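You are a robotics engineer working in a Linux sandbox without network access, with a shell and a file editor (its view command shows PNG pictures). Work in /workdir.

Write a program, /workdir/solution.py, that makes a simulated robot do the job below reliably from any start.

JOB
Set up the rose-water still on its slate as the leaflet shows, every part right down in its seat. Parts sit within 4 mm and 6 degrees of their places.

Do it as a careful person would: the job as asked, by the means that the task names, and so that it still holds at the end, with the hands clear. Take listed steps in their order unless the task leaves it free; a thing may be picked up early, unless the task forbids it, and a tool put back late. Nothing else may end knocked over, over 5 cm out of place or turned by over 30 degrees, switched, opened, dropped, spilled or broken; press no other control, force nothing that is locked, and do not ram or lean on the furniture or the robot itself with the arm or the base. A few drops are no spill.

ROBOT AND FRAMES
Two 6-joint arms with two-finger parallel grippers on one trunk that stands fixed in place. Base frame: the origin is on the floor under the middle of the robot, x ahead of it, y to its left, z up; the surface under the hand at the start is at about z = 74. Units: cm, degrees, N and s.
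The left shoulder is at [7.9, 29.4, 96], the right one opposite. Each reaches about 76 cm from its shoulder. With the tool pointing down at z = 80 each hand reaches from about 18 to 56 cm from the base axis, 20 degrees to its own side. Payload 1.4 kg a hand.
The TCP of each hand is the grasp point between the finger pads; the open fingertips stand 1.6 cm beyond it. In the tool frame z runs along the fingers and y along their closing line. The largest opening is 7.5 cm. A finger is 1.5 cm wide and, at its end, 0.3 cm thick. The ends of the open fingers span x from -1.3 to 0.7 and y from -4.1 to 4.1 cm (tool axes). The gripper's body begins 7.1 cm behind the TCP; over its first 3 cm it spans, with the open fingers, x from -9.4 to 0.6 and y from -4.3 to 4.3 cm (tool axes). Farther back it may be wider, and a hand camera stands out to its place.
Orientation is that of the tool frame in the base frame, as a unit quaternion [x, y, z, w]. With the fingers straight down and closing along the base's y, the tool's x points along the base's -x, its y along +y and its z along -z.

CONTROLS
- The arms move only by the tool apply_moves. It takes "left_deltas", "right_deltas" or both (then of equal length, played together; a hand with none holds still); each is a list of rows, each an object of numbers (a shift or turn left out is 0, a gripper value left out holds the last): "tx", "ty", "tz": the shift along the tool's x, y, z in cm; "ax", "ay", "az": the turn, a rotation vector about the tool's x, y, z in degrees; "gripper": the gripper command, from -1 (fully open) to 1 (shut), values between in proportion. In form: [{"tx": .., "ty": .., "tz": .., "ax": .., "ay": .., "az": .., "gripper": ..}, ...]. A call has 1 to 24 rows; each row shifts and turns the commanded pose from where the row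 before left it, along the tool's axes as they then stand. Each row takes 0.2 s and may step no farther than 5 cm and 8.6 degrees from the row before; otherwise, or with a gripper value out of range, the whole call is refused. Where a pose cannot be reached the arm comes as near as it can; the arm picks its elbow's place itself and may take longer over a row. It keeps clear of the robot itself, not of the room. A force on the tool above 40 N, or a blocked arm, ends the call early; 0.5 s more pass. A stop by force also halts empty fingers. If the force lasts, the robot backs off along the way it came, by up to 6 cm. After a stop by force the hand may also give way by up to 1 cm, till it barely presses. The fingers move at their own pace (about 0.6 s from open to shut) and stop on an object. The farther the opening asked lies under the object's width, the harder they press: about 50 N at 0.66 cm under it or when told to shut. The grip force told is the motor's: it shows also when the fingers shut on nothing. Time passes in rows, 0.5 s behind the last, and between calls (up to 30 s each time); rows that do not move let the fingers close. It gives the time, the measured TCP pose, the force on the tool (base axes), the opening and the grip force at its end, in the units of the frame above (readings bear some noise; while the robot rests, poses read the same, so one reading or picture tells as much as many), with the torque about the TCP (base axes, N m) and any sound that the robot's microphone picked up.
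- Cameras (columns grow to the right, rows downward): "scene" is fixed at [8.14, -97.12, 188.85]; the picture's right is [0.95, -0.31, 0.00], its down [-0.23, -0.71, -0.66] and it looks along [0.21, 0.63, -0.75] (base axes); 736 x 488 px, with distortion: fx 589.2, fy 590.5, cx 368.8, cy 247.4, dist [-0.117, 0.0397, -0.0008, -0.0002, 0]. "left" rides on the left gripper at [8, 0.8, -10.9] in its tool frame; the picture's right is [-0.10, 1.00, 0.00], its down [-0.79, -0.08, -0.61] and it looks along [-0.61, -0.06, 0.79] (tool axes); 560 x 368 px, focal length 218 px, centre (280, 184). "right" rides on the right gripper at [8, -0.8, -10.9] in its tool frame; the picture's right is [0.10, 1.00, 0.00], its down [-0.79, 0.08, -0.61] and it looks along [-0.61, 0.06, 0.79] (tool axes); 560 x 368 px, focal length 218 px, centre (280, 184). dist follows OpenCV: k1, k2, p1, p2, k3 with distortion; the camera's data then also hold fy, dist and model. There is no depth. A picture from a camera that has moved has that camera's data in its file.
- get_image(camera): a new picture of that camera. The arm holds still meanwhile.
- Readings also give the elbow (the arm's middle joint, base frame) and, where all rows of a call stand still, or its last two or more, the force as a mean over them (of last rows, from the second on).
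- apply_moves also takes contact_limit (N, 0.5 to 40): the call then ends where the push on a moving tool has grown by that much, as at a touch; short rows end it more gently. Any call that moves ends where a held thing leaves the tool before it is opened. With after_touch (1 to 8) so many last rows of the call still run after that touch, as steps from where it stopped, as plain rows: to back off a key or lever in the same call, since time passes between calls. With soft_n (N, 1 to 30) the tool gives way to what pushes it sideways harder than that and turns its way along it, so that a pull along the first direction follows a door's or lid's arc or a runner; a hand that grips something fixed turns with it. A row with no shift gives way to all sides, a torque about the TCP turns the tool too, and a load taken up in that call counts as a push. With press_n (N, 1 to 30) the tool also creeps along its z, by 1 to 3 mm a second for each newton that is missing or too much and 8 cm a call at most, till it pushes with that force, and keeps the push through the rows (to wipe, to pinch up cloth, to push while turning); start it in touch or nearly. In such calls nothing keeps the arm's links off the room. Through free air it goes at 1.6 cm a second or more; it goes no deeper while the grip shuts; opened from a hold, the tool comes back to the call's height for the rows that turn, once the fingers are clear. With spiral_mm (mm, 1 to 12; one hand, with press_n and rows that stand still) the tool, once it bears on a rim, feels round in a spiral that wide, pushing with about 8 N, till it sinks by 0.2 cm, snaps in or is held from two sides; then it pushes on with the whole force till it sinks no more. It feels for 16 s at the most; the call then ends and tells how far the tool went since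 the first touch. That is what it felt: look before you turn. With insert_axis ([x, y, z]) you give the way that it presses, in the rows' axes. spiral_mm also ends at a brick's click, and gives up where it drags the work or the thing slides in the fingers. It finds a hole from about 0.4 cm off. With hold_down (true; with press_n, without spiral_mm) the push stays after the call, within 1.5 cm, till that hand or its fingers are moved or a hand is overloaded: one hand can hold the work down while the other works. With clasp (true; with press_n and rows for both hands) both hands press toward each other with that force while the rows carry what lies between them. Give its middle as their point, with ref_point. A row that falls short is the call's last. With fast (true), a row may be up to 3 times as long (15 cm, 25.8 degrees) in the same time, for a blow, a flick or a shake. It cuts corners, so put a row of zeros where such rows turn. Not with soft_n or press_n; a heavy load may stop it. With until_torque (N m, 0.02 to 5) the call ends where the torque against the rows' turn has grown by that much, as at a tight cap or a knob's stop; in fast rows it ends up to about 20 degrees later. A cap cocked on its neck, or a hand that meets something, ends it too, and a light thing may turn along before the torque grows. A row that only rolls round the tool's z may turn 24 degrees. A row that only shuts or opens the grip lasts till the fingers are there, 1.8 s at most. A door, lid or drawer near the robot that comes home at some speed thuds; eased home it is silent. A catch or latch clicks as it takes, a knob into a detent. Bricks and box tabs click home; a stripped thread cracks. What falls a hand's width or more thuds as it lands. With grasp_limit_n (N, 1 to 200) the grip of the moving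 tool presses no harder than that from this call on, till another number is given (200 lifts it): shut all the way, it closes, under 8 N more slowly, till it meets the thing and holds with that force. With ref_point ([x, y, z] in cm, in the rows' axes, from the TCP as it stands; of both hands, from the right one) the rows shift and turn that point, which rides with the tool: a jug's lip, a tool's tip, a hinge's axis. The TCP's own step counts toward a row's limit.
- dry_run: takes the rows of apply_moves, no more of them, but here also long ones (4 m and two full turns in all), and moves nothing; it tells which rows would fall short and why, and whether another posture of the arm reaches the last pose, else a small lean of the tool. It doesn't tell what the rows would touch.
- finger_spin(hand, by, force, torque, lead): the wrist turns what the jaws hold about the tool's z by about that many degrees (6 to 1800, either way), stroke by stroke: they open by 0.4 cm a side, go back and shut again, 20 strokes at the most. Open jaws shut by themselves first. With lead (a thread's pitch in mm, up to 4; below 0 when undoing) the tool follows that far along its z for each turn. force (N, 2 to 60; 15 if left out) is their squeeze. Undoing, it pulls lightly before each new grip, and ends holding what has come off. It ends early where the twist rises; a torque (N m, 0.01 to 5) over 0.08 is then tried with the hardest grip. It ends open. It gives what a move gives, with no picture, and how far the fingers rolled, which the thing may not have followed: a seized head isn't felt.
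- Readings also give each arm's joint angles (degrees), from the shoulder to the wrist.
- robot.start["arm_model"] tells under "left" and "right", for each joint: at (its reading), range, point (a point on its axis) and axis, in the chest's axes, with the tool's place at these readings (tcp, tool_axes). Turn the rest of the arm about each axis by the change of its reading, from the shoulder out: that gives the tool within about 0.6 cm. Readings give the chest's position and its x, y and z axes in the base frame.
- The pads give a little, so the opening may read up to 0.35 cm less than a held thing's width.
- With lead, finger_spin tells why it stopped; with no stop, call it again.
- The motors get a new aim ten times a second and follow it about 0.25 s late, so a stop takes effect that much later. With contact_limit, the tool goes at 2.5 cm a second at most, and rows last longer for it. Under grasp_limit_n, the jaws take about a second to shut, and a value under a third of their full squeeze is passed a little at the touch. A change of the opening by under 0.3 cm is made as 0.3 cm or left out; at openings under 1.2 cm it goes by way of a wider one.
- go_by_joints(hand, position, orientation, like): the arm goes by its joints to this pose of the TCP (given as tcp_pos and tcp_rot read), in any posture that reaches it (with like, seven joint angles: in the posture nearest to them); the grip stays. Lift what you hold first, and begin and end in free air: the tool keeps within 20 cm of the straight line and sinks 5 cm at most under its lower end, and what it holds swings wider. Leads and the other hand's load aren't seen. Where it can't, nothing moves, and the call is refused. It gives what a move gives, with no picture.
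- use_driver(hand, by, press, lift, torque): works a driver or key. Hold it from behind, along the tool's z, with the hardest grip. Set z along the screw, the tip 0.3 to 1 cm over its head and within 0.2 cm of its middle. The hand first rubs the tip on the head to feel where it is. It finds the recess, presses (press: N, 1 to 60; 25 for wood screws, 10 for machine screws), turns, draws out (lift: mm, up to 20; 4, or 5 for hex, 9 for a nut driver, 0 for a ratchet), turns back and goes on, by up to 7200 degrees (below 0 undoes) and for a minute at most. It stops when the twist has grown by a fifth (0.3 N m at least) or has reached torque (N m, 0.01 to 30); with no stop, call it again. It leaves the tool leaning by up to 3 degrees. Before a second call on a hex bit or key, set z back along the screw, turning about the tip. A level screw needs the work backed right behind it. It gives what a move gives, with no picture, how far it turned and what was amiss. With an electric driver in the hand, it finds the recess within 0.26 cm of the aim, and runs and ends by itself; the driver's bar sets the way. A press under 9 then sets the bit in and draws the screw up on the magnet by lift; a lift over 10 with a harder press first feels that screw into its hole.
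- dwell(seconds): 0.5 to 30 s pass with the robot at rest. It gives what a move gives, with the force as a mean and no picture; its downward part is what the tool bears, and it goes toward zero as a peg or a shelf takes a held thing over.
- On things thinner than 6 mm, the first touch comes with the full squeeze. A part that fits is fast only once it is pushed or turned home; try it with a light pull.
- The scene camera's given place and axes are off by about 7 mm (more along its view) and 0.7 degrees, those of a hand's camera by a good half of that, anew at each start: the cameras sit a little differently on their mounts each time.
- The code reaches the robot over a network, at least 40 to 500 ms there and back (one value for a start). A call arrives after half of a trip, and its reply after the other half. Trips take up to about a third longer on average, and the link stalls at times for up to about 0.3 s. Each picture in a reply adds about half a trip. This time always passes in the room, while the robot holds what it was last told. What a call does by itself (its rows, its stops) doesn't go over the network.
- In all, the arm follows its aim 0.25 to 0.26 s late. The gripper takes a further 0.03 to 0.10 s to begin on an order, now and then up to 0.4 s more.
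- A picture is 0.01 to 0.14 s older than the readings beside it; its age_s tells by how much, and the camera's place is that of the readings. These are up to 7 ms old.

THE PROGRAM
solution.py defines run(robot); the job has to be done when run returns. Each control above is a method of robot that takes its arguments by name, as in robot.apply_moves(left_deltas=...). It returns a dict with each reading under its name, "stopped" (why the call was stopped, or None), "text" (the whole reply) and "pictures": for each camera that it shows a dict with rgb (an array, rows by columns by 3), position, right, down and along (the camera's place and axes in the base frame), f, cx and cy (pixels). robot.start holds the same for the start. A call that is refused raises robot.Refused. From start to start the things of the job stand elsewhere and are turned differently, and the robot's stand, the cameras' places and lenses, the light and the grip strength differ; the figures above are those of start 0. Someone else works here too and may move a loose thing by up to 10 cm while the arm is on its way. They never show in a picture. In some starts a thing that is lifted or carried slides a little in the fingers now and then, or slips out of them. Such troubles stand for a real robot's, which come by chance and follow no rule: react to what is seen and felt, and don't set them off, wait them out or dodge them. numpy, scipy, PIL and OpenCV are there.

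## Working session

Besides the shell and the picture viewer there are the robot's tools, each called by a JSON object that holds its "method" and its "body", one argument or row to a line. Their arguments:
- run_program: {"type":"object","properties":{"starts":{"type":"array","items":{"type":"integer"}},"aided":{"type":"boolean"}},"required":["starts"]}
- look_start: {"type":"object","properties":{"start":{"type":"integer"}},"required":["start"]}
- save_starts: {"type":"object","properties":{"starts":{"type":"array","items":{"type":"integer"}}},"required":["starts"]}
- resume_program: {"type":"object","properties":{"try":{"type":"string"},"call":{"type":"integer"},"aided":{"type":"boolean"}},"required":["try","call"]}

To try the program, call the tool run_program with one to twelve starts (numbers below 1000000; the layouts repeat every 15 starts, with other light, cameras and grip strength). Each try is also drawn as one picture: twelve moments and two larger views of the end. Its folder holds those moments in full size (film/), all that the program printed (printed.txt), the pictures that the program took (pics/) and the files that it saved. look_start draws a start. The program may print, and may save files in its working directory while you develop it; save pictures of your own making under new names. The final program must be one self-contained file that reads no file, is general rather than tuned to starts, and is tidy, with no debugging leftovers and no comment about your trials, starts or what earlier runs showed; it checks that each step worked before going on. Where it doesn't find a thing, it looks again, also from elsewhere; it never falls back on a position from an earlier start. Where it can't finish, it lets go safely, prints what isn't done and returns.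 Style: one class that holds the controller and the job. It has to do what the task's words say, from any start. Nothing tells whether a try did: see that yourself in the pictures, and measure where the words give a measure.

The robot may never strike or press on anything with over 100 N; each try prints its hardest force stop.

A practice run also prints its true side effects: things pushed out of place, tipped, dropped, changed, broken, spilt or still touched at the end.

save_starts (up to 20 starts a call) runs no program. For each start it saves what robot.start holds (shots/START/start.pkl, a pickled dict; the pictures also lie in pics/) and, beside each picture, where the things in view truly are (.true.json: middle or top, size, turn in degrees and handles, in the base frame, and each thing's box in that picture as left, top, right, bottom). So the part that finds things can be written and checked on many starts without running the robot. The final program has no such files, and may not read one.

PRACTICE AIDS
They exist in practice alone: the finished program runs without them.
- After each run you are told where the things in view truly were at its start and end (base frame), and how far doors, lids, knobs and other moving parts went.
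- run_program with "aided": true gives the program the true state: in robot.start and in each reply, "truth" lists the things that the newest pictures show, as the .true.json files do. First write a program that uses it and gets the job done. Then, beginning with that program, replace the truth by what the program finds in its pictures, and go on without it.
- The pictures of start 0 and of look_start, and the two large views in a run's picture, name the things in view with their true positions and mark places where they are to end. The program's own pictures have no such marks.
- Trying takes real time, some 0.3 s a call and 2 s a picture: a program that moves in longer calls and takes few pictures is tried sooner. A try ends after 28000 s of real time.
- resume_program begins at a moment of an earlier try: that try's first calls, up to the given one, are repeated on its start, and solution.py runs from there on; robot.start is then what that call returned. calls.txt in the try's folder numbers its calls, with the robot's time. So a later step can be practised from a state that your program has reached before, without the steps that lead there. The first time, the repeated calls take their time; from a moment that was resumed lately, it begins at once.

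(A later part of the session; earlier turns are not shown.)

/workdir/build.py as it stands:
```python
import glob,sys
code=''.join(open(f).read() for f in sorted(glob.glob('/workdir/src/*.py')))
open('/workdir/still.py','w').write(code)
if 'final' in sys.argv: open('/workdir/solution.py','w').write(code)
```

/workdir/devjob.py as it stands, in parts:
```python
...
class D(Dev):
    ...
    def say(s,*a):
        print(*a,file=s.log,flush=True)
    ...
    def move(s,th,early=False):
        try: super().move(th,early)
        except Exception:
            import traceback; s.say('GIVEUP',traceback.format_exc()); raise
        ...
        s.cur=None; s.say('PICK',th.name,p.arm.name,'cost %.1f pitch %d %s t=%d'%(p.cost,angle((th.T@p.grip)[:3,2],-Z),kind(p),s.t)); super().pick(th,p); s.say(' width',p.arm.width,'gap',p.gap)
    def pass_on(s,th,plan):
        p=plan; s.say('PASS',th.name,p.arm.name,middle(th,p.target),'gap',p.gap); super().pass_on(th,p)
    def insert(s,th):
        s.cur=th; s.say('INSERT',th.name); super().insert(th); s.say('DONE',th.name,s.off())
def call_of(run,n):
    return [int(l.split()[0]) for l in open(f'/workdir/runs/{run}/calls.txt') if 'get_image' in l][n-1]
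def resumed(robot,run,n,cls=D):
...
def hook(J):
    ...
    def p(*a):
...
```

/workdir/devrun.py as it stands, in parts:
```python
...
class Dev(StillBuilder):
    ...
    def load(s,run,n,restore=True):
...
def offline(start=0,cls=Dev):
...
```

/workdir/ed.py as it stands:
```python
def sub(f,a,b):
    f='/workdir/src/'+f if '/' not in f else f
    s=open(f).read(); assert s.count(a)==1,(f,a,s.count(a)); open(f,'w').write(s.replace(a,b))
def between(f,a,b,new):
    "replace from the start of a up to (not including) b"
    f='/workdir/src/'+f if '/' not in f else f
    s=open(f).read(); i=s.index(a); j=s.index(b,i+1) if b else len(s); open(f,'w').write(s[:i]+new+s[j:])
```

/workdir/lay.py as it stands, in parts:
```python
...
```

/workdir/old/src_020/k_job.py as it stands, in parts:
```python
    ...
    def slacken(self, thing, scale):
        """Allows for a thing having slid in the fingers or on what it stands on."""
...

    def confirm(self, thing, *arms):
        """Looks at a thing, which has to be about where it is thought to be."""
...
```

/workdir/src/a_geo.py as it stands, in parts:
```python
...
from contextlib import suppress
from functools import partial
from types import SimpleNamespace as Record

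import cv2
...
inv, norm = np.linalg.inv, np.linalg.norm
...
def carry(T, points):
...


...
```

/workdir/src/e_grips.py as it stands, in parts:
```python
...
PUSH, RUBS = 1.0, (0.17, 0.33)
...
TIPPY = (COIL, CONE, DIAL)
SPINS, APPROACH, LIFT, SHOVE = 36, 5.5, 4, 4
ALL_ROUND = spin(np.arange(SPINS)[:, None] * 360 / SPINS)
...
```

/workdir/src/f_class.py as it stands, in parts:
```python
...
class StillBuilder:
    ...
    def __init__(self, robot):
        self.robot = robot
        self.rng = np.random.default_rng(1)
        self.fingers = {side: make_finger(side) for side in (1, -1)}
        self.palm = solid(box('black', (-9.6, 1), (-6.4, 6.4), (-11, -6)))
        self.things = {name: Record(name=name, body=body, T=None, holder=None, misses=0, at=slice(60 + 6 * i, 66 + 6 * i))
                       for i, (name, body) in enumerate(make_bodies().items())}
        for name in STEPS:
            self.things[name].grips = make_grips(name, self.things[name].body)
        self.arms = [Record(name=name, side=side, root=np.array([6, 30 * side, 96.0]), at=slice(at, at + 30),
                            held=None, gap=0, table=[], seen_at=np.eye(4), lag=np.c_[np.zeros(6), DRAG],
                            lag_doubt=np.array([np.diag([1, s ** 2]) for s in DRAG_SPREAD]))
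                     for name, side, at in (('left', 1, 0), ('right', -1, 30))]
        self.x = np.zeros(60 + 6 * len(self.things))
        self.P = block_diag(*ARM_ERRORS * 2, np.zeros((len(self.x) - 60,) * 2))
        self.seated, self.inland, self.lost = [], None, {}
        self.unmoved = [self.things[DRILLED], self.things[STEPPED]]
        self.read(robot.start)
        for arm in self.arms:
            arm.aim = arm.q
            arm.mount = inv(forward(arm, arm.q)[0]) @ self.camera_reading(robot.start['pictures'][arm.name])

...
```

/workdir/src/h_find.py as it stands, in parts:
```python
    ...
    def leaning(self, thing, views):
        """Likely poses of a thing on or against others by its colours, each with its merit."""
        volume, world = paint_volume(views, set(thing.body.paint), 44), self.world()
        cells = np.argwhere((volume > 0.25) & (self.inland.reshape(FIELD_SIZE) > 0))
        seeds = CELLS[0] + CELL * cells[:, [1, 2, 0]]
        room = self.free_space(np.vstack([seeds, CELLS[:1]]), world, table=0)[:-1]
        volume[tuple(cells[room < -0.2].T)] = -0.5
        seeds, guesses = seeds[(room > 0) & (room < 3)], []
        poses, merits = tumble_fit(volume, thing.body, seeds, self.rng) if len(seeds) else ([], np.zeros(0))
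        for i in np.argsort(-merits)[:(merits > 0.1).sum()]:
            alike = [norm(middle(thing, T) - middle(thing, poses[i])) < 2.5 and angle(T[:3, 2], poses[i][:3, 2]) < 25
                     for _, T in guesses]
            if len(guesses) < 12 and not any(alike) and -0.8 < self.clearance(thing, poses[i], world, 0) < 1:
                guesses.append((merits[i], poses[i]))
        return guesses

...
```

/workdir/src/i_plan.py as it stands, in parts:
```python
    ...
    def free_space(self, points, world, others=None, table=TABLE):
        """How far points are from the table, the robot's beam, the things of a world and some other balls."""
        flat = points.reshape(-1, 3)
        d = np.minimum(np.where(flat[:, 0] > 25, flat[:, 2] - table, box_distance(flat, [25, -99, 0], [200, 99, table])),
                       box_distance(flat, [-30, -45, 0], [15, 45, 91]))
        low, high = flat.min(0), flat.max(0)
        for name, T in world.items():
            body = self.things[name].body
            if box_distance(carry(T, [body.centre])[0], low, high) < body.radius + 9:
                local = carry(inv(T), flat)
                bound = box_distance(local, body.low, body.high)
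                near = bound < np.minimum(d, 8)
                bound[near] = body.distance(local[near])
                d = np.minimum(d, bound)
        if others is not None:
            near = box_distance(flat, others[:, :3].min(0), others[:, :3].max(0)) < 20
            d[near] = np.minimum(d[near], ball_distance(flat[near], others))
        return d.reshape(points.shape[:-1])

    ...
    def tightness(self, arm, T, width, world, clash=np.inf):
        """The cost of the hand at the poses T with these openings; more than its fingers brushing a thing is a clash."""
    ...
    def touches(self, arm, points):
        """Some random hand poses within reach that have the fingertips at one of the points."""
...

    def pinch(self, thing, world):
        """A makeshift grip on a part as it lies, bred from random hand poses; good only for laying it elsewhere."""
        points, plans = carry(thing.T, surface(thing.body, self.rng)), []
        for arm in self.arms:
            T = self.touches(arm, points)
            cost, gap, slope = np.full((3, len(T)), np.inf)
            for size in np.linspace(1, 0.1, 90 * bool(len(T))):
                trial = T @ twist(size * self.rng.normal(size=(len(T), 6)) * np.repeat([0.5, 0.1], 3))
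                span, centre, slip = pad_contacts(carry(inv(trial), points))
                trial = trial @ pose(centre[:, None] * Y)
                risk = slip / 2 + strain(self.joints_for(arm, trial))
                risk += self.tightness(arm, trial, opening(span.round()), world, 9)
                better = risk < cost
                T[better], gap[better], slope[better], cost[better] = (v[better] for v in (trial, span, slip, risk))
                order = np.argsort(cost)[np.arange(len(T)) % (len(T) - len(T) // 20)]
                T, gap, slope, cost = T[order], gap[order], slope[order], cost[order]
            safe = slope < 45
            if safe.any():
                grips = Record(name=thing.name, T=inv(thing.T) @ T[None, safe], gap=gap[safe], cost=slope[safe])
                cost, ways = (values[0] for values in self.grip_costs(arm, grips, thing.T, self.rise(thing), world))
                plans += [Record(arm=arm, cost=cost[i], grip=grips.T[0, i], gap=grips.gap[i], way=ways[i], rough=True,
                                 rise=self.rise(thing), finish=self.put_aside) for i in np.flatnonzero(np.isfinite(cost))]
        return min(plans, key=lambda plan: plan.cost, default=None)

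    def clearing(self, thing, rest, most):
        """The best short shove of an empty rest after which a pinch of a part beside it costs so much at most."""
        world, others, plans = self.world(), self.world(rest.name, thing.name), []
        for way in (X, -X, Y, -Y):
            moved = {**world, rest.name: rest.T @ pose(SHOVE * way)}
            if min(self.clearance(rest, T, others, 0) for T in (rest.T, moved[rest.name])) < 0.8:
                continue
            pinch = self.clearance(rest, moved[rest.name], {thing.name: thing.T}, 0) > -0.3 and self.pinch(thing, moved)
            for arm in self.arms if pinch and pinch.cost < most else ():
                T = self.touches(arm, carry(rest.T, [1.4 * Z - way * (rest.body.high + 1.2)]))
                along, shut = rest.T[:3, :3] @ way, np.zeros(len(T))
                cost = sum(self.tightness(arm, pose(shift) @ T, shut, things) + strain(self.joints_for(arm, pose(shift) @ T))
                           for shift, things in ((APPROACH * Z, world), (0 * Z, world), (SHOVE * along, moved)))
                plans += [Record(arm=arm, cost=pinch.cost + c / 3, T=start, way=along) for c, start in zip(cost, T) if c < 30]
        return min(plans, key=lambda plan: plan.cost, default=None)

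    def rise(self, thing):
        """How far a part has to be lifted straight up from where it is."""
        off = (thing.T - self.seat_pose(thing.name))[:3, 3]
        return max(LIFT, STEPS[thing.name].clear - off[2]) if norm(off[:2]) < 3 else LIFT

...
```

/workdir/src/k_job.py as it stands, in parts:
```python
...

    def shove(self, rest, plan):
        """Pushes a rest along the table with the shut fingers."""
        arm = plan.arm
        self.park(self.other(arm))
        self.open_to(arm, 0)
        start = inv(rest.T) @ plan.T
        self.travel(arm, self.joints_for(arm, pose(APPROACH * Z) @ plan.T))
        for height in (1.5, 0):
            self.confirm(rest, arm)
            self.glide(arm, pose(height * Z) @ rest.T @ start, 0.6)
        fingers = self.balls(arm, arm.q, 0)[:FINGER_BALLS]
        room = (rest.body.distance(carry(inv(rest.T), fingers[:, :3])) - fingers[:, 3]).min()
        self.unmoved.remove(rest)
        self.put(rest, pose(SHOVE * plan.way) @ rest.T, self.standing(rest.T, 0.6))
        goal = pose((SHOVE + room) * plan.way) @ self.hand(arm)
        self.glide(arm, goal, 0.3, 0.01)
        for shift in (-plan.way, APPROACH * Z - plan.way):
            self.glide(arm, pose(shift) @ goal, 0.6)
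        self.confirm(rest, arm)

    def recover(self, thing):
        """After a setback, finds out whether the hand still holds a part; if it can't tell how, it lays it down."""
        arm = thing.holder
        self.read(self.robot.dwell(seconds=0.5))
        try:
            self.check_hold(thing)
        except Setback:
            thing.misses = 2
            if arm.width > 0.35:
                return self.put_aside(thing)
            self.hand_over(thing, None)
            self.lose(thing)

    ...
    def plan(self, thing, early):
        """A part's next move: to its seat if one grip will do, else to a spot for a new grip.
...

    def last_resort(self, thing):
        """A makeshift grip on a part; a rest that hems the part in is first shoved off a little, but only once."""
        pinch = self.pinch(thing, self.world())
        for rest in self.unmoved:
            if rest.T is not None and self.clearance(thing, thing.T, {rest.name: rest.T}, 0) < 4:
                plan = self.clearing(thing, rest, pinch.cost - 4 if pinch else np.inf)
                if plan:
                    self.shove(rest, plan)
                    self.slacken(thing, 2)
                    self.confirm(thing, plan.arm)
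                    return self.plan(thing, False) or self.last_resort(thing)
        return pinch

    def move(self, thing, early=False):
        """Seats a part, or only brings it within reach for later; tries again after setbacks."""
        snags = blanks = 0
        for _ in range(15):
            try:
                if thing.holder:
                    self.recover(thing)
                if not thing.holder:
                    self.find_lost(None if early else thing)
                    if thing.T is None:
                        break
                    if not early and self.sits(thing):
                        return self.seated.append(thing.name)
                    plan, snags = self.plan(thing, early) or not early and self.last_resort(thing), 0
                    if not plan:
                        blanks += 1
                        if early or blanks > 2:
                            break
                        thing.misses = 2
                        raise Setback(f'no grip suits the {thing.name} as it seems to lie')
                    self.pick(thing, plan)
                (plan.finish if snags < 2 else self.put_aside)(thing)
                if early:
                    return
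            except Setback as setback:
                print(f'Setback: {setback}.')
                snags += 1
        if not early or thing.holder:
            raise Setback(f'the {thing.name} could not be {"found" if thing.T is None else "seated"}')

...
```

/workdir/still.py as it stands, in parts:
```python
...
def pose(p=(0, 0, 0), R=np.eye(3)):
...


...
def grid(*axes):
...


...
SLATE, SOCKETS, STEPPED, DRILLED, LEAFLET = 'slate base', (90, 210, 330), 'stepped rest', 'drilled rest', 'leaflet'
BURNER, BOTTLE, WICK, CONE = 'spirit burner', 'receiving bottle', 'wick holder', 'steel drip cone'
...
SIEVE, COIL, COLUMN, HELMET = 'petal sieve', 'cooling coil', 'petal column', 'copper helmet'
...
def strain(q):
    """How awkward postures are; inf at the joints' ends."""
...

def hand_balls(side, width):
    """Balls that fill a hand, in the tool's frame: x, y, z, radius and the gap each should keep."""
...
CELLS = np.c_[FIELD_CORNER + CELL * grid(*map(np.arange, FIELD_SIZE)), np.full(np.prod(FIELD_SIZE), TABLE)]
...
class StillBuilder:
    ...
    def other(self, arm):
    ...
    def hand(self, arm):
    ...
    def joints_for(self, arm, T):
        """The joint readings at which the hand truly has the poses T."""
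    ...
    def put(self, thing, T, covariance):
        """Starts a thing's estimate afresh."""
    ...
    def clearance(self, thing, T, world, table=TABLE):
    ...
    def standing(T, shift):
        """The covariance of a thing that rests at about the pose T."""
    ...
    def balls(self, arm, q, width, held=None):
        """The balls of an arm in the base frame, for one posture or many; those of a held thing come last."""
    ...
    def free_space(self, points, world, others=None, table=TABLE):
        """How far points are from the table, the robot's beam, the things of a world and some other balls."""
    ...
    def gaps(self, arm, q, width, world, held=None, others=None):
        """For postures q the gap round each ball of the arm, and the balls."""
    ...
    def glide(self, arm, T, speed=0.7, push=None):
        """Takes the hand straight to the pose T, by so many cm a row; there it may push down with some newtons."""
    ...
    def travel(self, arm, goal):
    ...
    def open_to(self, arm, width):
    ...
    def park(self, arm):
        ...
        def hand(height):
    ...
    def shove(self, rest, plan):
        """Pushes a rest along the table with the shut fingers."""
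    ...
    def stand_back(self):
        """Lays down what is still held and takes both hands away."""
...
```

```bash
cd /workdir && python3 - <<'E'
from ed import *
sub('i_plan.py','90 * bool(len(T))','180 * bool(len(T))')
sub('i_plan.py','len(T) // 20','len(T) // 60')
sub('/workdir/devjob.py',"    def pass_on(s,th,plan):","    def shove(s,r,p):\n        s.say('SHOVE',r.name,p.cost,p.way,p.T[:3,3],'true',s.truth.get(r.name,{}).get('centre')); super().shove(r,p); s.say(' shoved to',r.T[:3,3],'true',s.truth.get(r.name))\n    def pass_on(s,th,plan):")
E
python3 build.py; cat > solution.py <<'E'
import sys; sys.path.insert(0,'/workdir')
from devjob import *
def run(robot):
    J=hook(resumed(robot,'027_start38',54))
    try:
        for name in (WICK,CONE): J.move(J.things[name])
    finally: J.stand_back()
E
python3 -c "
from devjob import *
print(call_of('027_start38',54))"; grep -n -A12 'look 53' runs/027_start38/log.txt | cut -c1-200
```

```text
131
```

{"method": "resume_program", "body": {
  "try": "027_start38",
  "call": 131,
  "aided": true
}}

```text
start 38: the program crashed; ended at 575 s after 43 calls; force stops 0; side effects: none; picture: runs/030_start38/film.png
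truly, at the start (base frame, cm): spirit burner middle [40.0, 17.7, 75.6], turned -115.0 degrees; wick holder middle [73.6, -22.6, 77.9], turned -101.0 degrees; black stove ring middle [69.1, 25.7, 78.0], turned -68.0 degrees; copper boiler middle [52.5, 43.4, 78.4], turned -86.0 degrees; petal sieve middle [53.8, 22.3, 75.4], turned 174.0 degrees; petal column middle [39.9, 42.3, 76.9], turned -164.0 degrees; copper helmet middle [40.2, 27.3, 77.4], turned -82.0 degrees; receiving bottle middle [39.3, -19.1, 77.3], turned 116.0 degrees; steel drip cone middle [76.1, -39.6, 75.3], turned 71.0 degrees; black tripod middle [46.0, -44.9, 79.9], turned 84.0 degrees; cooler pot middle [44.1, -30.1, 77.8], turned -76.0 degrees; cooling coil middle [59.0, -48.0, 79.9], turned -100.0 degrees; vapour pipe middle [40.0, 0.5, 79.7], turned -86.0 degrees; dial thermometer middle [48.5, -10.5, 75.5], turned 76.0 degrees; stepped rest middle [40.0, 0.5, 77.4], turned -86.0 degrees; slate base middle [59.8, 0.0, 75.3], turned -90.0 degrees
truly, at the end (base frame, cm): spirit burner middle [59.8, 7.5, 77.4], turned -123.0 degrees; wick holder middle [59.8, 7.4, 79.4], turned -81.0 degrees; black stove ring middle [69.1, 25.7, 78.0], turned -68.0 degrees; copper boiler middle [52.5, 43.4, 78.4], turned -86.0 degrees; petal sieve middle [53.8, 22.3, 75.4], turned 174.0 degrees; petal column middle [39.9, 42.3, 76.9], turned -164.0 degrees; copper helmet middle [40.2, 27.3, 77.4], turned -82.0 degrees; receiving bottle middle [59.8, -8.5, 79.1], turned 119.0 degrees; steel drip cone middle [76.1, -39.6, 75.3], turned 71.0 degrees; black tripod middle [45.9, -44.9, 79.9], turned 84.0 degrees; cooler pot middle [44.1, -30.1, 77.8], turned -76.0 degrees; cooling coil middle [52.7,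 -41.1, 77.7], turned 178.0 degrees; vapour pipe middle [40.0, 0.5, 79.7], turned -86.0 degrees; dial thermometer middle [48.5, -10.5, 75.5], turned 76.0 degrees
Setback: no grip suits the steel drip cone as it seems to lie.
Setback: no grip suits the steel drip cone as it seems to lie.
Traceback (most recent call last):
  File "solution.py", line 6, in run
    for name in (WICK,CONE): J.move(J.things[name])
                             ~~~~~~^^^^^^^^^^^^^^^^
  File "/workdir/devjob.py", line 30, in move
    try: super().move(th,early)
         ~~~~~~~~~~~~^^^^^^^^^^
  File "/workdir/still.py", line 2151, in move
    raise Setback(f'the {thing.name} could not be {"found" if thing.T is None else "seated"}')
still.Setback: the steel drip cone could not be seated
```

```bash
cd /workdir && cut -c1-220 runs/030_start38/log.txt | head -70
```

```text
SHOVE drilled rest 6.527762992047348 [ 0.18  0.98 -0.  ] [ 69.29 -44.81  76.31] true None
 look 55* r 0.65/91  true c[71.7, -32.2, 75.7] foot 74.0 tilt 0
  glide err [-0.65  0.21 -0.01] 0.3 
 look 56 r 0.63/91  true c[71.7, -32.2, 75.7] foot 74.0 tilt 0
  glide err [-0.05 -0.09  0.4 ] 0.8 
  glide err [-0.13 -1.78  0.51] 3.3 
  glide err [ 0.16 -0.9   0.55] 1.9 
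  glide err [-0.31  0.43 -0.7 ] 1.7 
 look 57 r 0.72/100  true c[72.2, -30.5, 75.7] foot 74.0 tilt 0 coil:0.08/117
 shoved to [ 73.08 -29.86  74.13] true {'name': 'drilled rest', 'centre': [72.2, -30.5, 75.7], 'size': [24.5, 7.0, 3.4], 'yaw': -102.0, 'tilt': 0, 'foot_top_z': [74.0, 77.4]}
 look 58 r 0.74/19  true c[76.1, -39.6, 75.3] foot 71.9 tilt 62 coil:0.08/116
SETBACK no grip suits the steel drip cone as it seems to lie.
LOSE cooling coil [ 59.82 -47.72  74.15] [52.7, -41.1, 77.7]
LOSE steel drip cone [ 76.   -37.75  74.48] [76.1, -39.6, 75.3]
 look 59 r  
 look 60 r  
 look 61 r  
SEARCH ['coil', 'cone'] coil[ 53.5 -40.8  77.7] t90 0.67/0.54 cone[ 76.8 -39.2  75.4] t62 0.54/0.45 coil[ 51.5 -43.6  77.6] t90 0.30/0.25 coil[ 51.5 -38.7  78.5] t47 0.28/0.25
 look 62 r  
 look 63 r  
 look 64 r  
SEARCH ['coil', 'cone'] coil[ 53.5 -40.7  77.7] t90 0.72/0.60 cone[ 76.9 -39.1  75.3] t62 0.61/0.52 cone[ 76.7 -39.6  77.7] t152 0.30/0.21 cone[60.6 -8.  82.8] t8 0.25/0.16
FOUND cooling coil [ 53.5  -40.75  77.74] 90 0.60 true [52.7, -41.1, 77.7] 90
 look 65 r  
 look 66 r  
 look 67 r  
SEARCH ['cone'] cone[ 76.9 -39.1  75.4] t62 0.63/0.54 cone[ 78.3 -40.8  76.4] t102 0.36/0.26 cone[60.5 -7.8 82.6] t10 0.31/0.22 cone[ 75.9 -40.3  77.7] t140 0.30/0.21
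FOUND steel drip cone [ 76.94 -39.13  75.38] 62 0.54 true [76.1, -39.6, 75.3] 62
SETBACK no grip suits the steel drip cone as it seems to lie.
LOSE steel drip cone [ 75.87 -37.82  74.5 ] [76.1, -39.6, 75.3]
 look 68 r  
SEARCH ['cone'] cone[ 77.  -39.3  75.3] t62 0.39/0.30 cone[49.5 -8.6 75.3] t62 0.30/0.25 cone[ 48.9 -10.4  75.9] t0 0.29/0.24 cone[ 76.3 -41.1  78.5] t110 0.25/0.18
 look 69 r  
 look 70 r  
SEARCH ['cone'] cone[ 77.  -39.1  75.2] t62 0.55/0.46 cone[60.5 -7.9 82.5] t6 0.32/0.23 cone[49.4 -8.5 75.3] t62 0.29/0.25 cone[ 49.1 -10.5  75.9] t0 0.29/0.24
FOUND steel drip cone [ 77.05 -39.13  75.25] 62 0.46 true [76.1, -39.6, 75.3] 62
GIVEUP Traceback (most recent call last):
  File "/workdir/devjob.py", line 30, in move
    try: super().move(th,early)
         ~~~~~~~~~~~~^^^^^^^^^^
  File "/workdir/still.py", line 2151, in move
    raise Setback(f'the {thing.name} could not be {"found" if thing.T is None else "seated"}')
still.Setback: the steel drip cone could not be seated
```

View /workdir/runs/030_start38/film.png

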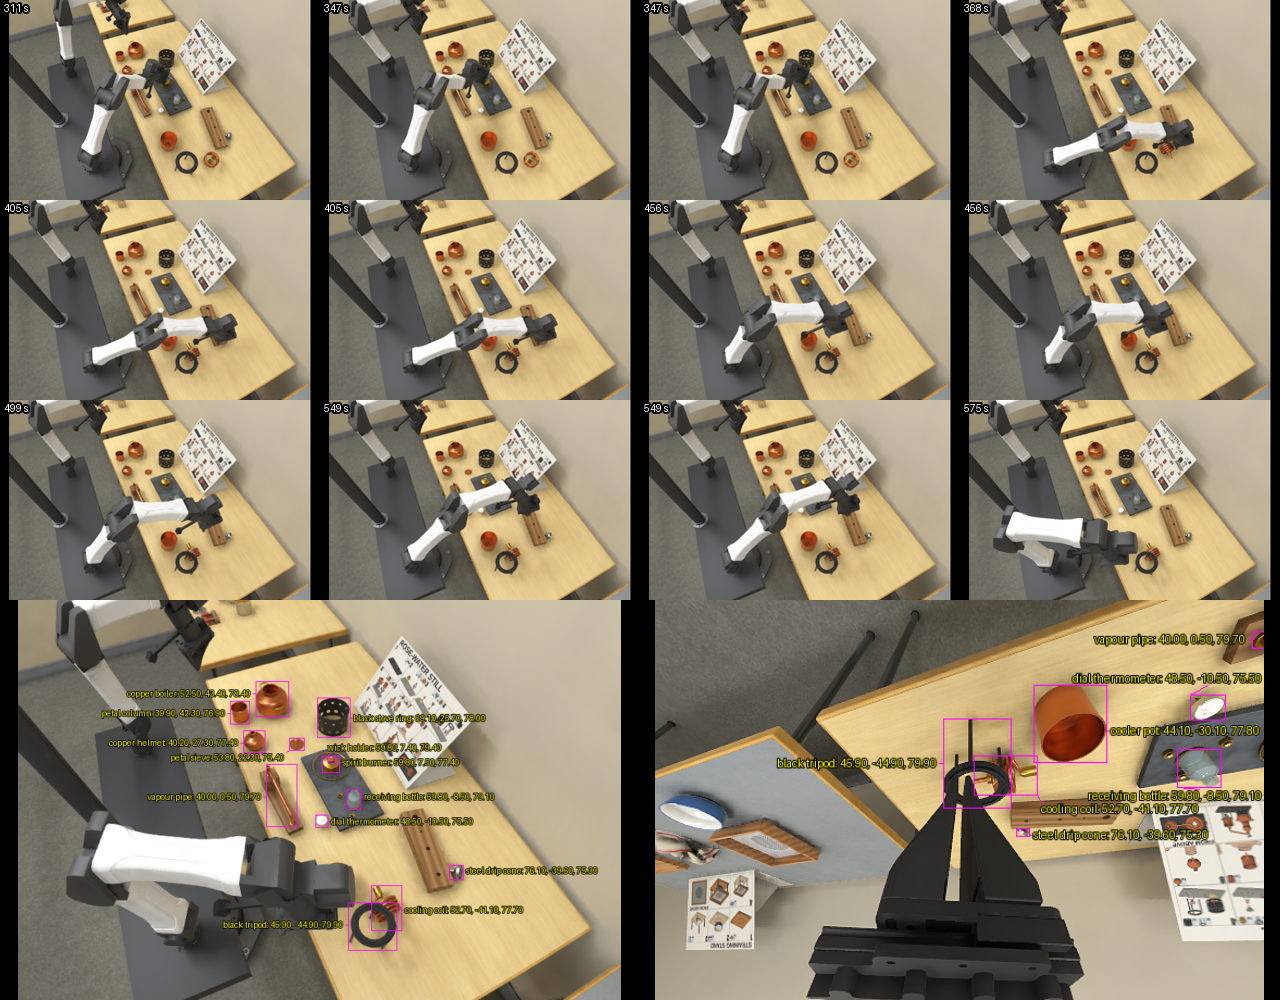

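```bash
cd /workdir && cat > t47.py <<'E'
from lay import *
J=offline(8); arm=J.arms[1]
for n in (55,56,57):
    v=J.load('runs/030_start38',n); w={COIL:J.things[COIL].T}; g,b=J.gaps(arm,arm.q[None],0,w)
    d=J.free_space(b[0,:,:3],w,table=0)-b[0,:,3]; print(n,J.hand(arm)[:3,3],'coil gap',d.min().round(2),d.argmin(),b[0,d.argmin()],[ (o['centre'],o['tilt']) for o in v.truth if o['name']==COIL],w[COIL][:3,3])
    if n==56:
        H=J.hand(arm)
        for s in ([0,0,-1.5],[.36,2,-1.5],[.72,4,-1.5],[.5,3,4]):
            q=J.joints_for(arm,pose(s)@H); b=J.balls(arm,q,0); d=J.free_space(b[:,:3],w,table=0)-b[:,3]; print('  ',s,d.min().round(2),d.argmin(),b[d.argmin()])
E
python3 t47.py; cat runs/030_start38/calls.txt | head -14 | cut -c1-150; ls runs/030_start38/pics | head; python3 - <<'E'
import cv2,glob,numpy as np
f=sorted(glob.glob('/workdir/runs/030_start38/pics/*right.png'))[:3]
s=cv2.imread(sorted(glob.glob('/workdir/runs/030_start38/film/*'))[3]); print(s.shape)
cv2.imwrite('/workdir/v/a.png',np.vstack([np.hstack([cv2.imread(x) for x in f[:2]]),np.hstack([cv2.imread(f[2]),cv2.resize(s[220:440,330:665],(560,368))])]))
E
```

```text
55 [ 69.43 -45.06  81.84] coil gap 1.76 83 [ 13.84 -31.89  97.16   4.4    2.  ] [([59.0, -48.0, 79.9], 0)] [ 59.79 -47.75  74.16]
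56 [ 68.47 -44.49  77.95] coil gap 0.6 54 [ 62.53 -46.12  84.69   1.7    1.2 ] [([59.0, -48.0, 79.9], 0)] [ 59.79 -47.77  74.16]
   [0, 0, -1.5] -0.03 54 [ 62.53 -46.12  83.19   1.7    1.2 ]
   [0.36, 2, -1.5] 0.44 54 [ 62.89 -44.12  83.19   1.7    1.2 ]
   [0.72, 4, -1.5] 1.79 54 [ 63.25 -42.12  83.19   1.7    1.2 ]
   [0.5, 3, 4] 3.45 83 [ 13.51 -31.35  98.85   4.4    2.  ]
57 [ 69.38 -41.15  81.69] coil gap 3.09 83 [ 13.67 -31.29  98.49   4.4    2.  ] [([52.7, -41.1, 77.7], 90)] [ 59.79 -47.75  74.16]
1 10.1 s apply_moves
2 11.6 s apply_moves
3 14.6 s apply_moves
4 15.0 s get_image
5 19.1 s apply_moves
6 19.5 s get_image
7 22.9 s apply_moves
8 23.3 s get_image
9 26.4 s apply_moves
10 26.9 s get_image
11 31.0 s apply_moves
12 31.4 s get_image
13 34.2 s apply_moves
14 34.6 s get_image
157_left.json
157_left.png
163_right.json
163_right.png
165_right.json
165_right.png
171_right.json
171_right.png
172_right.json
172_right.png
(400, 640, 3)
```

View /workdir/v/a.png

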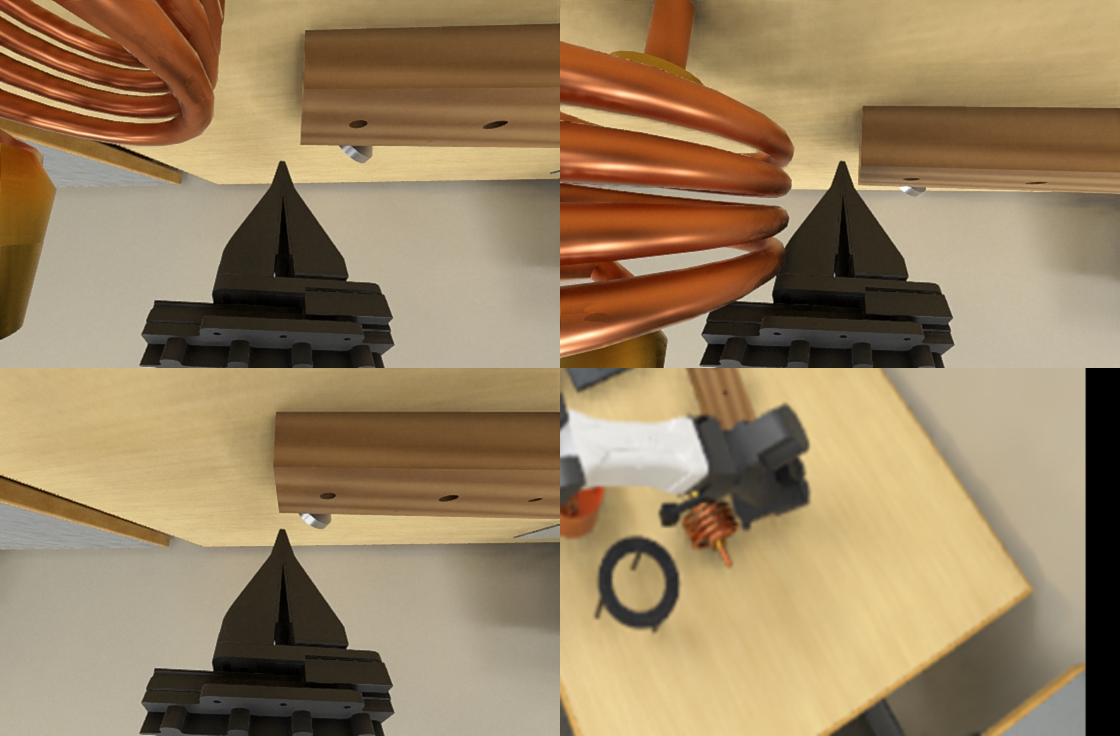

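```bash
cd /workdir && python3 - <<'E'
from ed import *
between('i_plan.py',"    def clearing(self","    def rise(self",'''    def clearing(self, thing, rest, most):
        """The best short shove of an empty rest after which a pinch of a part beside it costs so much at most."""
        world, others, plans = self.world(), self.world(rest.name, thing.name), []
        for way in (X, -X, Y, -Y):
            moved, along = {**world, rest.name: rest.T @ pose(SHOVE * way)}, rest.T[:3, :3] @ way
            if min(self.clearance(rest, T, others, 0) for T in (rest.T, moved[rest.name])) < 0.8:
                continue
            pinch = self.clearance(rest, moved[rest.name], {thing.name: thing.T}, 0) > -0.3 and self.pinch(thing, moved)
            for arm, side in product(self.arms, (1, -1) * 4) if pinch and pinch.cost < most else ():
                T = self.touches(arm, carry(rest.T, [1.7 * Z - way * (rest.body.high + 1)])) @ pose(3.9 * side * Y)
                wide, cost = np.full(len(T), 7.5), strain(self.joints_for(arm, T))
                for shift in np.vstack([np.outer([0.5, 1], APPROACH * Z), np.outer([0, 0.5, 1], SHOVE * along)]):
                    things = {**world, rest.name: pose(shift * [1, 1, 0]) @ rest.T}
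                    near = self.tightness(arm, pose(shift) @ T, wide, others)
                    cost += np.where(near < 0.5, near, np.inf) + self.tightness(arm, pose(shift) @ T, wide, things) / 3
                plans += [Record(arm=arm, cost=pinch.cost + cost[i], T=T[i], way=along) for i in np.flatnonzero(cost < 8)]
        return min(plans, key=lambda plan: plan.cost, default=None)

''')
between('k_job.py',"    def shove(self","    def recover(self",'''    def shove(self, rest, plan):
        """Pushes a rest along the table with a fingertip; the soft arm trails, so the push is measured and added to."""
        arm, start = plan.arm, inv(rest.T) @ plan.T
        self.park(self.other(arm))
        self.open_to(arm, 7.5)
        self.travel(arm, self.joints_for(arm, pose(APPROACH * Z) @ plan.T))
        for height in (2.5, 0):
            self.confirm(rest, arm)
            self.glide(arm, pose(height * Z) @ rest.T @ start, 0.6)
        self.unmoved.remove(rest)
        goal, end = self.hand(arm), rest.T[:3, 3] + SHOVE * plan.way
        for _ in range(4):
            short, before = (end - rest.T[:3, 3]) @ plan.way, self.hand(arm)
            if short > 0.3:
                goal = pose(short * plan.way) @ goal
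                self.glide(arm, goal, 0.3, PUSH)
                went = (self.hand(arm) - before)[:3, 3] @ plan.way
                self.put(rest, pose(0.8 * went * plan.way) @ rest.T, self.standing(rest.T, 0.6))
                self.confirm(rest, arm)
        for shift in (-plan.way, APPROACH * Z):
            self.glide(arm, pose(shift) @ self.hand(arm), 0.6)

''')
sub('e_grips.py',"36, 5.5, 4, 4","36, 5.5, 4, 4.2")
sub('a_geo.py',"from functools import partial\n","from functools import partial\nfrom itertools import product\n")
E
python3 build.py; cat > t45.py <<'E'
from lay import *
cv2.setNumThreads(1)
J=offline(8); J.load('runs/027_start38',54); th=J.things[CONE]; R=J.things[DRILLED]
for k in range(3):
    t=time.time()
    s=J.clearing(th,R,14); print(s and (s.arm.name,s.cost,s.way,s.T[:3,3],s.T[:3,2],s.T[:3,1],J.joints_for(s.arm,s.T)),time.time()-t)
    if s:
        b=J.balls(s.arm,J.joints_for(s.arm,s.T),7.5)
        for n in (COIL,DRILLED): d=J.free_space(b[:,:3],{n:J.things[n].T},table=0)-b[:,3]; d[81:]=9; print('  ',n,d.min().round(2),d.argmin(),b[d.argmin()], d[:54:2].min(), d[1:54:2].min())
E
python3 t45.py
```

```text
None 23.184344053268433
None 24.4337158203125
None 23.2920241355896
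```

```bash
cd /workdir && cat > t48.py <<'E'
from lay import *
J=offline(8); J.load('runs/027_start38',54); th=J.things[CONE]; R=J.things[DRILLED]; arm=J.arms[1]
world,others=J.world(),J.world(DRILLED,CONE); along=R.T[:3,0]
for side in (1,-1):
  for half in (3.9,0):
    T=np.vstack([J.touches(arm,carry(R.T,[1.7*Z-X*(R.body.high+1)])) for _ in range(10)])@pose(half*side*Y); wide=np.full(len(T),7.5*(half>0))
    S=np.vstack([np.outer([0.5,1],APPROACH*Z),np.outer([0,.5,1],SHOVE*along)])
    near=np.array([J.tightness(arm,pose(s)@T,wide,others) for s in S]); al=np.array([J.tightness(arm,pose(s)@T,wide,{**world,DRILLED:pose(s*[1,1,0])@R.T}) for s in S])
    c=near.max(0)+al.sum(0)/30; print(side,half,np.isfinite(near).all(0).sum(),np.isfinite(al).all(0).sum())
    for i in np.argsort(c)[:4]: print('  ',near[:,i],al[:,i],T[i,:3,3],T[i,:3,2],T[i,:3,1],J.joints_for(arm,T[i]).round())
E
python3 t48.py
```

```text
1 3.9 199 63
   [0.63 0.64 0.67 0.67 0.71] [0.63 0.64 1.47 1.46 1.46] [ 71.77 -41.92  78.  ] [ 0.66 -0.23 -0.72] [0.64 0.68 0.37] [-12.  79.  31.  28.  95.  37.]
   [0.58 0.56 0.64 0.63 0.64] [0.58 0.56 2.55 2.54 2.54] [ 71.96 -42.31  78.3 ] [ 0.66 -0.25 -0.7 ] [0.69 0.57 0.45] [-12.  77.  36.  24.  95.  45.]
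   [0.56 0.54 0.87 0.61 0.61] [0.56 0.54 0.87 0.74 0.74] [ 71.5  -41.75  77.97] [ 0.69 -0.19 -0.7 ] [0.58 0.73 0.36] [-12.  76.  39.  22.  92.  33.]
   [0.57 0.55 0.62 0.63 0.64] [0.57 0.55 3.15 3.15 3.15] [ 71.79 -41.79  77.81] [ 0.66 -0.29 -0.69] [0.65 0.69 0.33] [-10.  77.  38.  22.  99.  36.]
1 0 186 9
   [0.55 0.5  1.33 0.6  0.58] [0.55 0.5  3.1  3.1  3.1 ] [ 69.27 -44.63  76.57] [ 0.67 -0.17 -0.72] [ 0.13  0.99 -0.11] [-13.  75.  43.  21.  90.  -8.]
   [0.59 0.46 0.66 0.56 0.57] [ 0.59  0.46 21.85 21.85 21.86] [ 69.27 -44.54  76.55] [ 0.67 -0.24 -0.7 ] [ 0.07  0.96 -0.27] [-11.  73.  47.  17.  96. -15.]
   [0.65 0.65 1.05 0.76 0.92] [ 0.65  0.65 22.78 22.79 22.8 ] [ 69.34 -44.54  76.61] [ 0.61 -0.24 -0.75] [ 0.03  0.96 -0.29] [-10.  81.  30.  31.  97. -17.]
   [0.54 0.51 1.13 0.59 0.6 ] [ 0.54  0.51 22.24 22.24 22.23] [ 69.29 -44.54  76.57] [ 0.65 -0.24 -0.72] [ 0.21  0.97 -0.13] [-12.  75.  42.  21.  96.  -5.]
-1 3.9 129 4
   [0.62 0.62 3.06 0.63 0.62] [ 0.62  0.62 24.84 24.83 24.83] [ 71.98 -46.56  78.87] [ 0.69  0.16 -0.71] [-0.7   0.39 -0.59] [-16.  79.  32.  29.  69. -79.]
   [0.79 0.64 3.75 2.39 2.27] [ 0.79  0.64 21.68 21.68 21.68] [ 68.32 -48.22  77.15] [ 0.63 -0.28 -0.73] [ 0.26  0.96 -0.15] [-15.  75.  40.  24.  96.  -6.]
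   [0.67 0.63 3.95 0.7  0.65] [ 0.67  0.63 22.72 22.72 22.71] [ 68.44 -48.17  77.4 ] [ 0.64 -0.31 -0.7 ] [ 0.22  0.95 -0.22] [-14.  74.  44.  20.  98.  -9.]
   [ 0.69  0.54 19.84  0.65  0.58] [ 0.69  0.54 23.65 23.65 23.64] [ 71.91 -46.58  78.9 ] [ 0.71  0.18 -0.68] [-0.69  0.39 -0.61] [-17.  76.  38.  25.  67. -79.]
-1 0 168 15
   [0.6  0.59 1.15 0.64 0.65] [0.6  0.59 2.28 2.28 2.28] [ 69.3  -44.67  76.6 ] [ 0.65 -0.14 -0.75] [ 0.12  0.99 -0.08] [-13.  78.  34.  28.  89.  -8.]
   [0.64 0.47 1.23 0.57 0.55] [0.64 0.47 3.64 3.66 3.67] [ 69.25 -44.62  76.55] [ 0.69 -0.18 -0.71] [ 0.08  0.98 -0.17] [-12.  73.  48.  16.  91. -12.]
   [0.58 0.56 0.63 0.64 0.66] [ 0.58  0.56 22.77 22.76 22.76] [ 69.32 -44.51  76.58] [ 0.63 -0.27 -0.73] [ 0.12  0.96 -0.24] [-11.  77.  37.  25.  98. -12.]
   [0.64 0.64 0.68 0.69 0.75] [ 0.64  0.64 21.87 21.87 21.88] [ 69.33 -44.55  76.6 ] [ 0.62 -0.23 -0.75] [ 0.2   0.97 -0.14] [-12.  80.  31.  30.  95.  -5.]
```

```bash
cd /workdir && python3 - <<'E'
from ed import *
between('i_plan.py',"            for arm, side in product(self.arms","        return min(plans, key=lambda plan: plan.cost, default=None)\n\n    def rise",'''            for arm in self.arms if pinch and pinch.cost < most else ():
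                face, balls = carry(rest.T, [1.7 * Z - way * (rest.body.high + 1)]), hand_balls(arm.side, 7.5)
                T = np.vstack([self.touches(arm, face) @ pose(3.9 * side * Y) for side in (1, -1) * 8])
                cost = strain(self.joints_for(arm, T))
                for shift in np.vstack([np.outer([0.5, 1], APPROACH * Z), np.outer([0, 0.5, 1], SHOVE * along)]):
                    room = (self.free_space(carry(pose(shift) @ T, balls[:, :3]), others, table=0) - balls[:, 3]).min(1)
                    things = {**world, rest.name: pose(shift * [1, 1, 0]) @ rest.T}
                    cost += np.where(room > 1.8, self.tightness(arm, pose(shift) @ T, np.full(len(T), 7.5), things), np.inf)
                plans += [Record(arm=arm, cost=pinch.cost + cost[i], T=T[i], way=along) for i in np.flatnonzero(cost < 20)]
''')
sub('a_geo.py',"from itertools import product\n","")
sub('i_plan.py',"        flat = points.reshape(-1, 3)\n","        flat = points.reshape(-1, 3)\n")
E
python3 build.py; python3 t45.py
```

```text
Traceback (most recent call last):
  File "/workdir/t45.py", line 6, in <module>
    s=J.clearing(th,R,14); print(s and (s.arm.name,s.cost,s.way,s.T[:3,3],s.T[:3,2],s.T[:3,1],J.joints_for(s.arm,s.T)),time.time()-t)
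  File "/workdir/still.py", line 1719, in clearing
    room = (self.free_space(carry(pose(shift) @ T, balls[:, :3]), others, table=0) - balls[:, 3]).min(1)
            ~~~~~~~~~~~~~~~^^^^^^^^^^^^^^^^^^^^^^^^^^^^^^^^^^^^^^^^^^^^^^^^^^^^^^^
  File "/workdir/still.py", line 1451, in free_space
    low, high = flat.min(0), flat.max(0)
                ~~~~~~~~^^^
ValueError: zero-size array to reduction operation minimum which has no identity
```

```bash
cd /workdir && python3 - <<'E'
from ed import *
sub('i_plan.py',"low, high = flat.min(0), flat.max(0)","low, high = flat.min(0, initial=999), flat.max(0, initial=-999)")
sub('h_find.py',"room = self.free_space(np.vstack([seeds, CELLS[:1]]), world, table=0)[:-1]","room = self.free_space(seeds, world, table=0)")
E
python3 build.py; python3 t45.py
```

```text
None 23.75647521018982
None 23.634044408798218
None 24.56315326690674
```

```bash
cd /workdir && cat > t48.py <<'E'
from lay import *
J=offline(8); J.load('runs/027_start38',54); th=J.things[CONE]; R=J.things[DRILLED]; arm=J.arms[1]
world,others=J.world(),J.world(DRILLED,CONE); along=R.T[:3,0]; B=hand_balls(-1,7.5)
for side in (1,):
  for half,h in ((3.9,1.7),(3.9,2.4)):
    T=np.vstack([J.touches(arm,carry(R.T,[h*Z-X*(R.body.high+1)+y*Y for y in (-2,-1,0,1,2)])) for _ in range(10)])@pose(half*side*Y); wide=np.full(len(T),7.5*(half>0))
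    S=np.vstack([np.outer([0.5,1],APPROACH*Z),np.outer([0,.5,1],SHOVE*along)])
    D=np.array([J.free_space(carry(pose(s)@T,B[:,:3]),others,table=0)-B[:,3] for s in S]); near=D.min(-1); al=np.array([J.tightness(arm,pose(s)@T,wide,{**world,DRILLED:pose(s*[1,1,0])@R.T}) for s in S])
    c=-near.min(0)+al.sum(0)/30; print(side,half,np.isfinite(al).all(0).sum())
    for i in np.argsort(c)[:6]: print('  ',near[:,i],D[:,i].argmin(-1),al[:,i],T[i,:3,3],T[i,:3,2],T[i,:3,1],J.joints_for(arm,T[i]).round())
E
python3 t48.py
```

```text
1 3.9 41
   [1.93 3.53 1.76 2.83 4.25] [53 53 53 51 49] [0.47 0.42 1.88 1.88 1.88] [ 73.17 -42.19  78.22] [ 0.8  -0.25 -0.54] [0.54 0.69 0.48] [-12.  72.  55.  -2.  94.  37.]
   [2.2  4.02 1.61 2.96 4.34] [53 53 54 53 51] [0.57 0.53 0.63 0.62 0.62] [ 73.09 -42.23  78.3 ] [ 0.77 -0.13 -0.63] [0.51 0.72 0.47] [-14.  77.  40.  14.  86.  35.]
   [2.2  3.92 1.64 2.59 3.47] [53 53 51 51 49] [0.58 0.55 1.36 1.36 1.36] [ 73.64 -43.17  78.86] [ 0.75 -0.19 -0.63] [0.64 0.46 0.61] [-14.  77.  39.  15.  90.  53.]
   [1.78 3.32 1.64 2.9  4.4 ] [53 53 53 51 51] [0.44 0.39 1.61 1.61 1.62] [ 72.92 -41.87  77.89] [ 0.83 -0.25 -0.5 ] [0.48 0.78 0.41] [-11.  71.  60.  -8.  94.  31.]
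   [1.74 3.32 1.56 2.96 4.44] [53 53 54 51 51] [0.44 0.39 1.12 1.12 1.13] [ 72.8  -41.76  77.77] [ 0.83 -0.23 -0.5 ] [0.45 0.81 0.38] [-11.  71.  60.  -9.  93.  28.]
   [2.16 4.17 1.53 3.13 4.73] [53 53 53 53 51] [0.54 0.5  1.11 1.11 1.11] [ 72.27 -41.65  77.67] [ 0.72 -0.24 -0.65] [0.53 0.79 0.31] [-11.  75.  44.  14.  95.  28.]
1 3.9 94
   [2.57 4.49 1.82 3.07 3.9 ] [53 54 53 53 74] [0.48 0.44 0.54 0.54 0.55] [ 72.66 -41.64  78.31] [ 0.79 -0.16 -0.59] [0.4  0.86 0.31] [-12.  73.  50.   5.  89.  22.]
   [2.9  4.62 2.03 3.12 4.59] [53 51 51 51 49] [0.57 0.55 3.09 3.09 3.08] [ 72.96 -42.39  78.88] [ 0.68 -0.34 -0.65] [0.7  0.57 0.43] [-11.  77.  38.  19. 101.  45.]
   [2.68 4.62 1.88 3.33 4.92] [53 53 53 51 51] [0.5  0.46 2.83 2.84 2.85] [ 72.63 -41.88  78.49] [ 0.72 -0.34 -0.61] [0.62 0.7  0.35] [-10.  73.  47.  10. 102.  36.]
   [2.65 4.48 1.69 3.37 5.06] [53 53 53 53 51] [0.51 0.47 1.22 1.22 1.23] [ 72.38 -41.64  78.28] [ 0.72 -0.29 -0.62] [0.56 0.78 0.29] [-10.  74.  46.  12.  99.  29.]
   [2.16 4.11 1.52 2.38 3.39] [53 54 51 51 49] [0.52 0.49 0.74 0.65 0.65] [ 73.43 -43.18  79.66] [ 0.78 -0.15 -0.61] [0.6  0.47 0.65] [-15.  75.  45.  10.  86.  52.]
   [2.18 3.95 1.51 2.33 3.44] [53 54 54 74 49] [0.59 0.56 0.71 0.62 0.61] [ 73.43 -43.34  79.76] [ 0.77 -0.08 -0.63] [0.59 0.45 0.67] [-17.  78.  37.  17.  82.  53.]
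```

```bash
cd /workdir && python3 - <<'E'
from ed import *
between('i_plan.py',"    def clearing(self","    def rise(self",'''    def clearing(self, thing, rest, most):
        """The best short shove of an empty rest after which a pinch of a part beside it costs so much at most."""
        world, others, plans = self.world(), self.world(rest.name, thing.name), []
        for way in (X, -X, Y, -Y):
            moved, along = {**world, rest.name: rest.T @ pose(SHOVE * way)}, rest.T[:3, :3] @ way
            if min(self.clearance(rest, T, others, 0) for T in (rest.T, moved[rest.name])) < 0.8:
                continue
            pinch = self.clearance(rest, moved[rest.name], {thing.name: thing.T}, 0) > -0.3 and self.pinch(thing, moved)
            face = carry(rest.T, grid([-2, 0, 2], [1.7, 2.4]) @ [np.cross(Z, way), Z] - way * (rest.body.high + 1))
            for arm in self.arms if pinch and pinch.cost < most else ():
                T = np.vstack([self.touches(arm, face) @ pose(3.9 * side * Y) for side in (1, -1) * 20])
                cost, balls = strain(self.joints_for(arm, T)), hand_balls(arm.side, 7.5)
                for shift in np.vstack([np.outer([0, 0.5, 1], SHOVE * along), np.outer([0.5, 1], APPROACH * Z)]):
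                    things = {**world, rest.name: pose(shift * [1, 1, 0]) @ rest.T}
                    cost += self.tightness(arm, pose(shift) @ T, np.full(len(T), 7.5), things)
                    T, cost = T[cost < 15], cost[cost < 15]
                    room = self.free_space(carry(pose(shift) @ T, balls[:, :3]), others, table=0) - balls[:, 3]
                    cost += 12 * np.maximum(2.4 - room.min(1), 0) ** 2
                plans += [Record(arm=arm, cost=pinch.cost + cost[i], T=T[i], way=along) for i in np.flatnonzero(cost < 18)]
        return min(plans, key=lambda plan: plan.cost, default=None)

''')
between('k_job.py',"    def last_resort(self","    def move(self",'''    def last_resort(self, thing):
        """A makeshift grip on a part; if the drilled rest hems the part in, that is first shoved off, but only once."""
        pinch, rest = self.pinch(thing, self.world()), self.things[DRILLED]
        if rest.T is not None and not self.shoved and self.clearance(thing, thing.T, {DRILLED: rest.T}, 0) < 4:
            plan = self.clearing(thing, rest, pinch.cost - 4 if pinch else np.inf)
            if plan:
                self.shove(rest, plan)
                self.slacken(thing, 2)
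                self.confirm(thing, plan.arm)
                return self.plan(thing, False) or self.pinch(thing, self.world())
        return pinch

''')
sub('k_job.py',"        self.unmoved.remove(rest)\n        goal, end = self.hand(arm), rest.T[:3, 3] + SHOVE * plan.way\n","        self.shoved, goal, end = True, self.hand(arm), rest.T[:3, 3] + SHOVE * plan.way\n")
sub('f_class.py',"        self.seated, self.inland, self.lost = [], None, {}\n        self.unmoved = [self.things[DRILLED], self.things[STEPPED]]\n","        self.seated, self.inland, self.lost, self.shoved = [], None, {}, False\n")
E
python3 build.py; python3 t45.py
```

```text
('right', np.float64(7.887372859895006), array([ 0.18,  0.98, -0.  ]), array([ 73.04, -41.93,  78.63]), array([ 0.76, -0.16, -0.63]), array([0.49, 0.79, 0.38]), array([-12.43,  76.56,  39.34,  15.51,  89.48,  29.14])) 22.92515993118286
   cooling coil 1.98 53 [ 66.15 -45.21  81.05   1.28   0.99] 10.241426882918715 1.9812663521981775
   drilled rest 0.6 23 [ 70.36 -44.79  77.29   0.32   0.45] 1.6690845492622297 0.5957720111365825
('right', np.float64(8.560899107276347), array([ 0.18,  0.98, -0.  ]), array([ 72.91, -41.9 ,  78.65]), array([ 0.76, -0.13, -0.64]), array([0.46, 0.8 , 0.38]), array([-12.92,  76.54,  39.26,  15.77,  87.08,  27.53])) 23.00618290901184
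   cooling coil 1.91 53 [ 66.16 -45.48  81.06   1.28   0.99] 10.06080706014437 1.907160067099793
   drilled rest 0.61 5 [ 72.03 -44.94  75.9    0.14   0.31] 1.5402461071842413 0.6127852011931375
('right', np.float64(9.265293773441478), array([ 0.18,  0.98, -0.  ]), array([ 73.01, -41.51,  77.86]), array([ 0.73, -0.27, -0.62]), array([0.47, 0.86, 0.18]), array([-9.49, 77.45, 38.87, 14.96, 98.05, 20.35])) 22.626135110855103
   cooling coil 2.46 53 [ 66.37 -44.41  81.25   1.28   0.99] 11.658617981444703 2.4559974342284336
   drilled rest 0.32 10 [ 75.25 -38.14  77.74   0.19   0.35] 0.32050397242169665 0.46229734037131054
```

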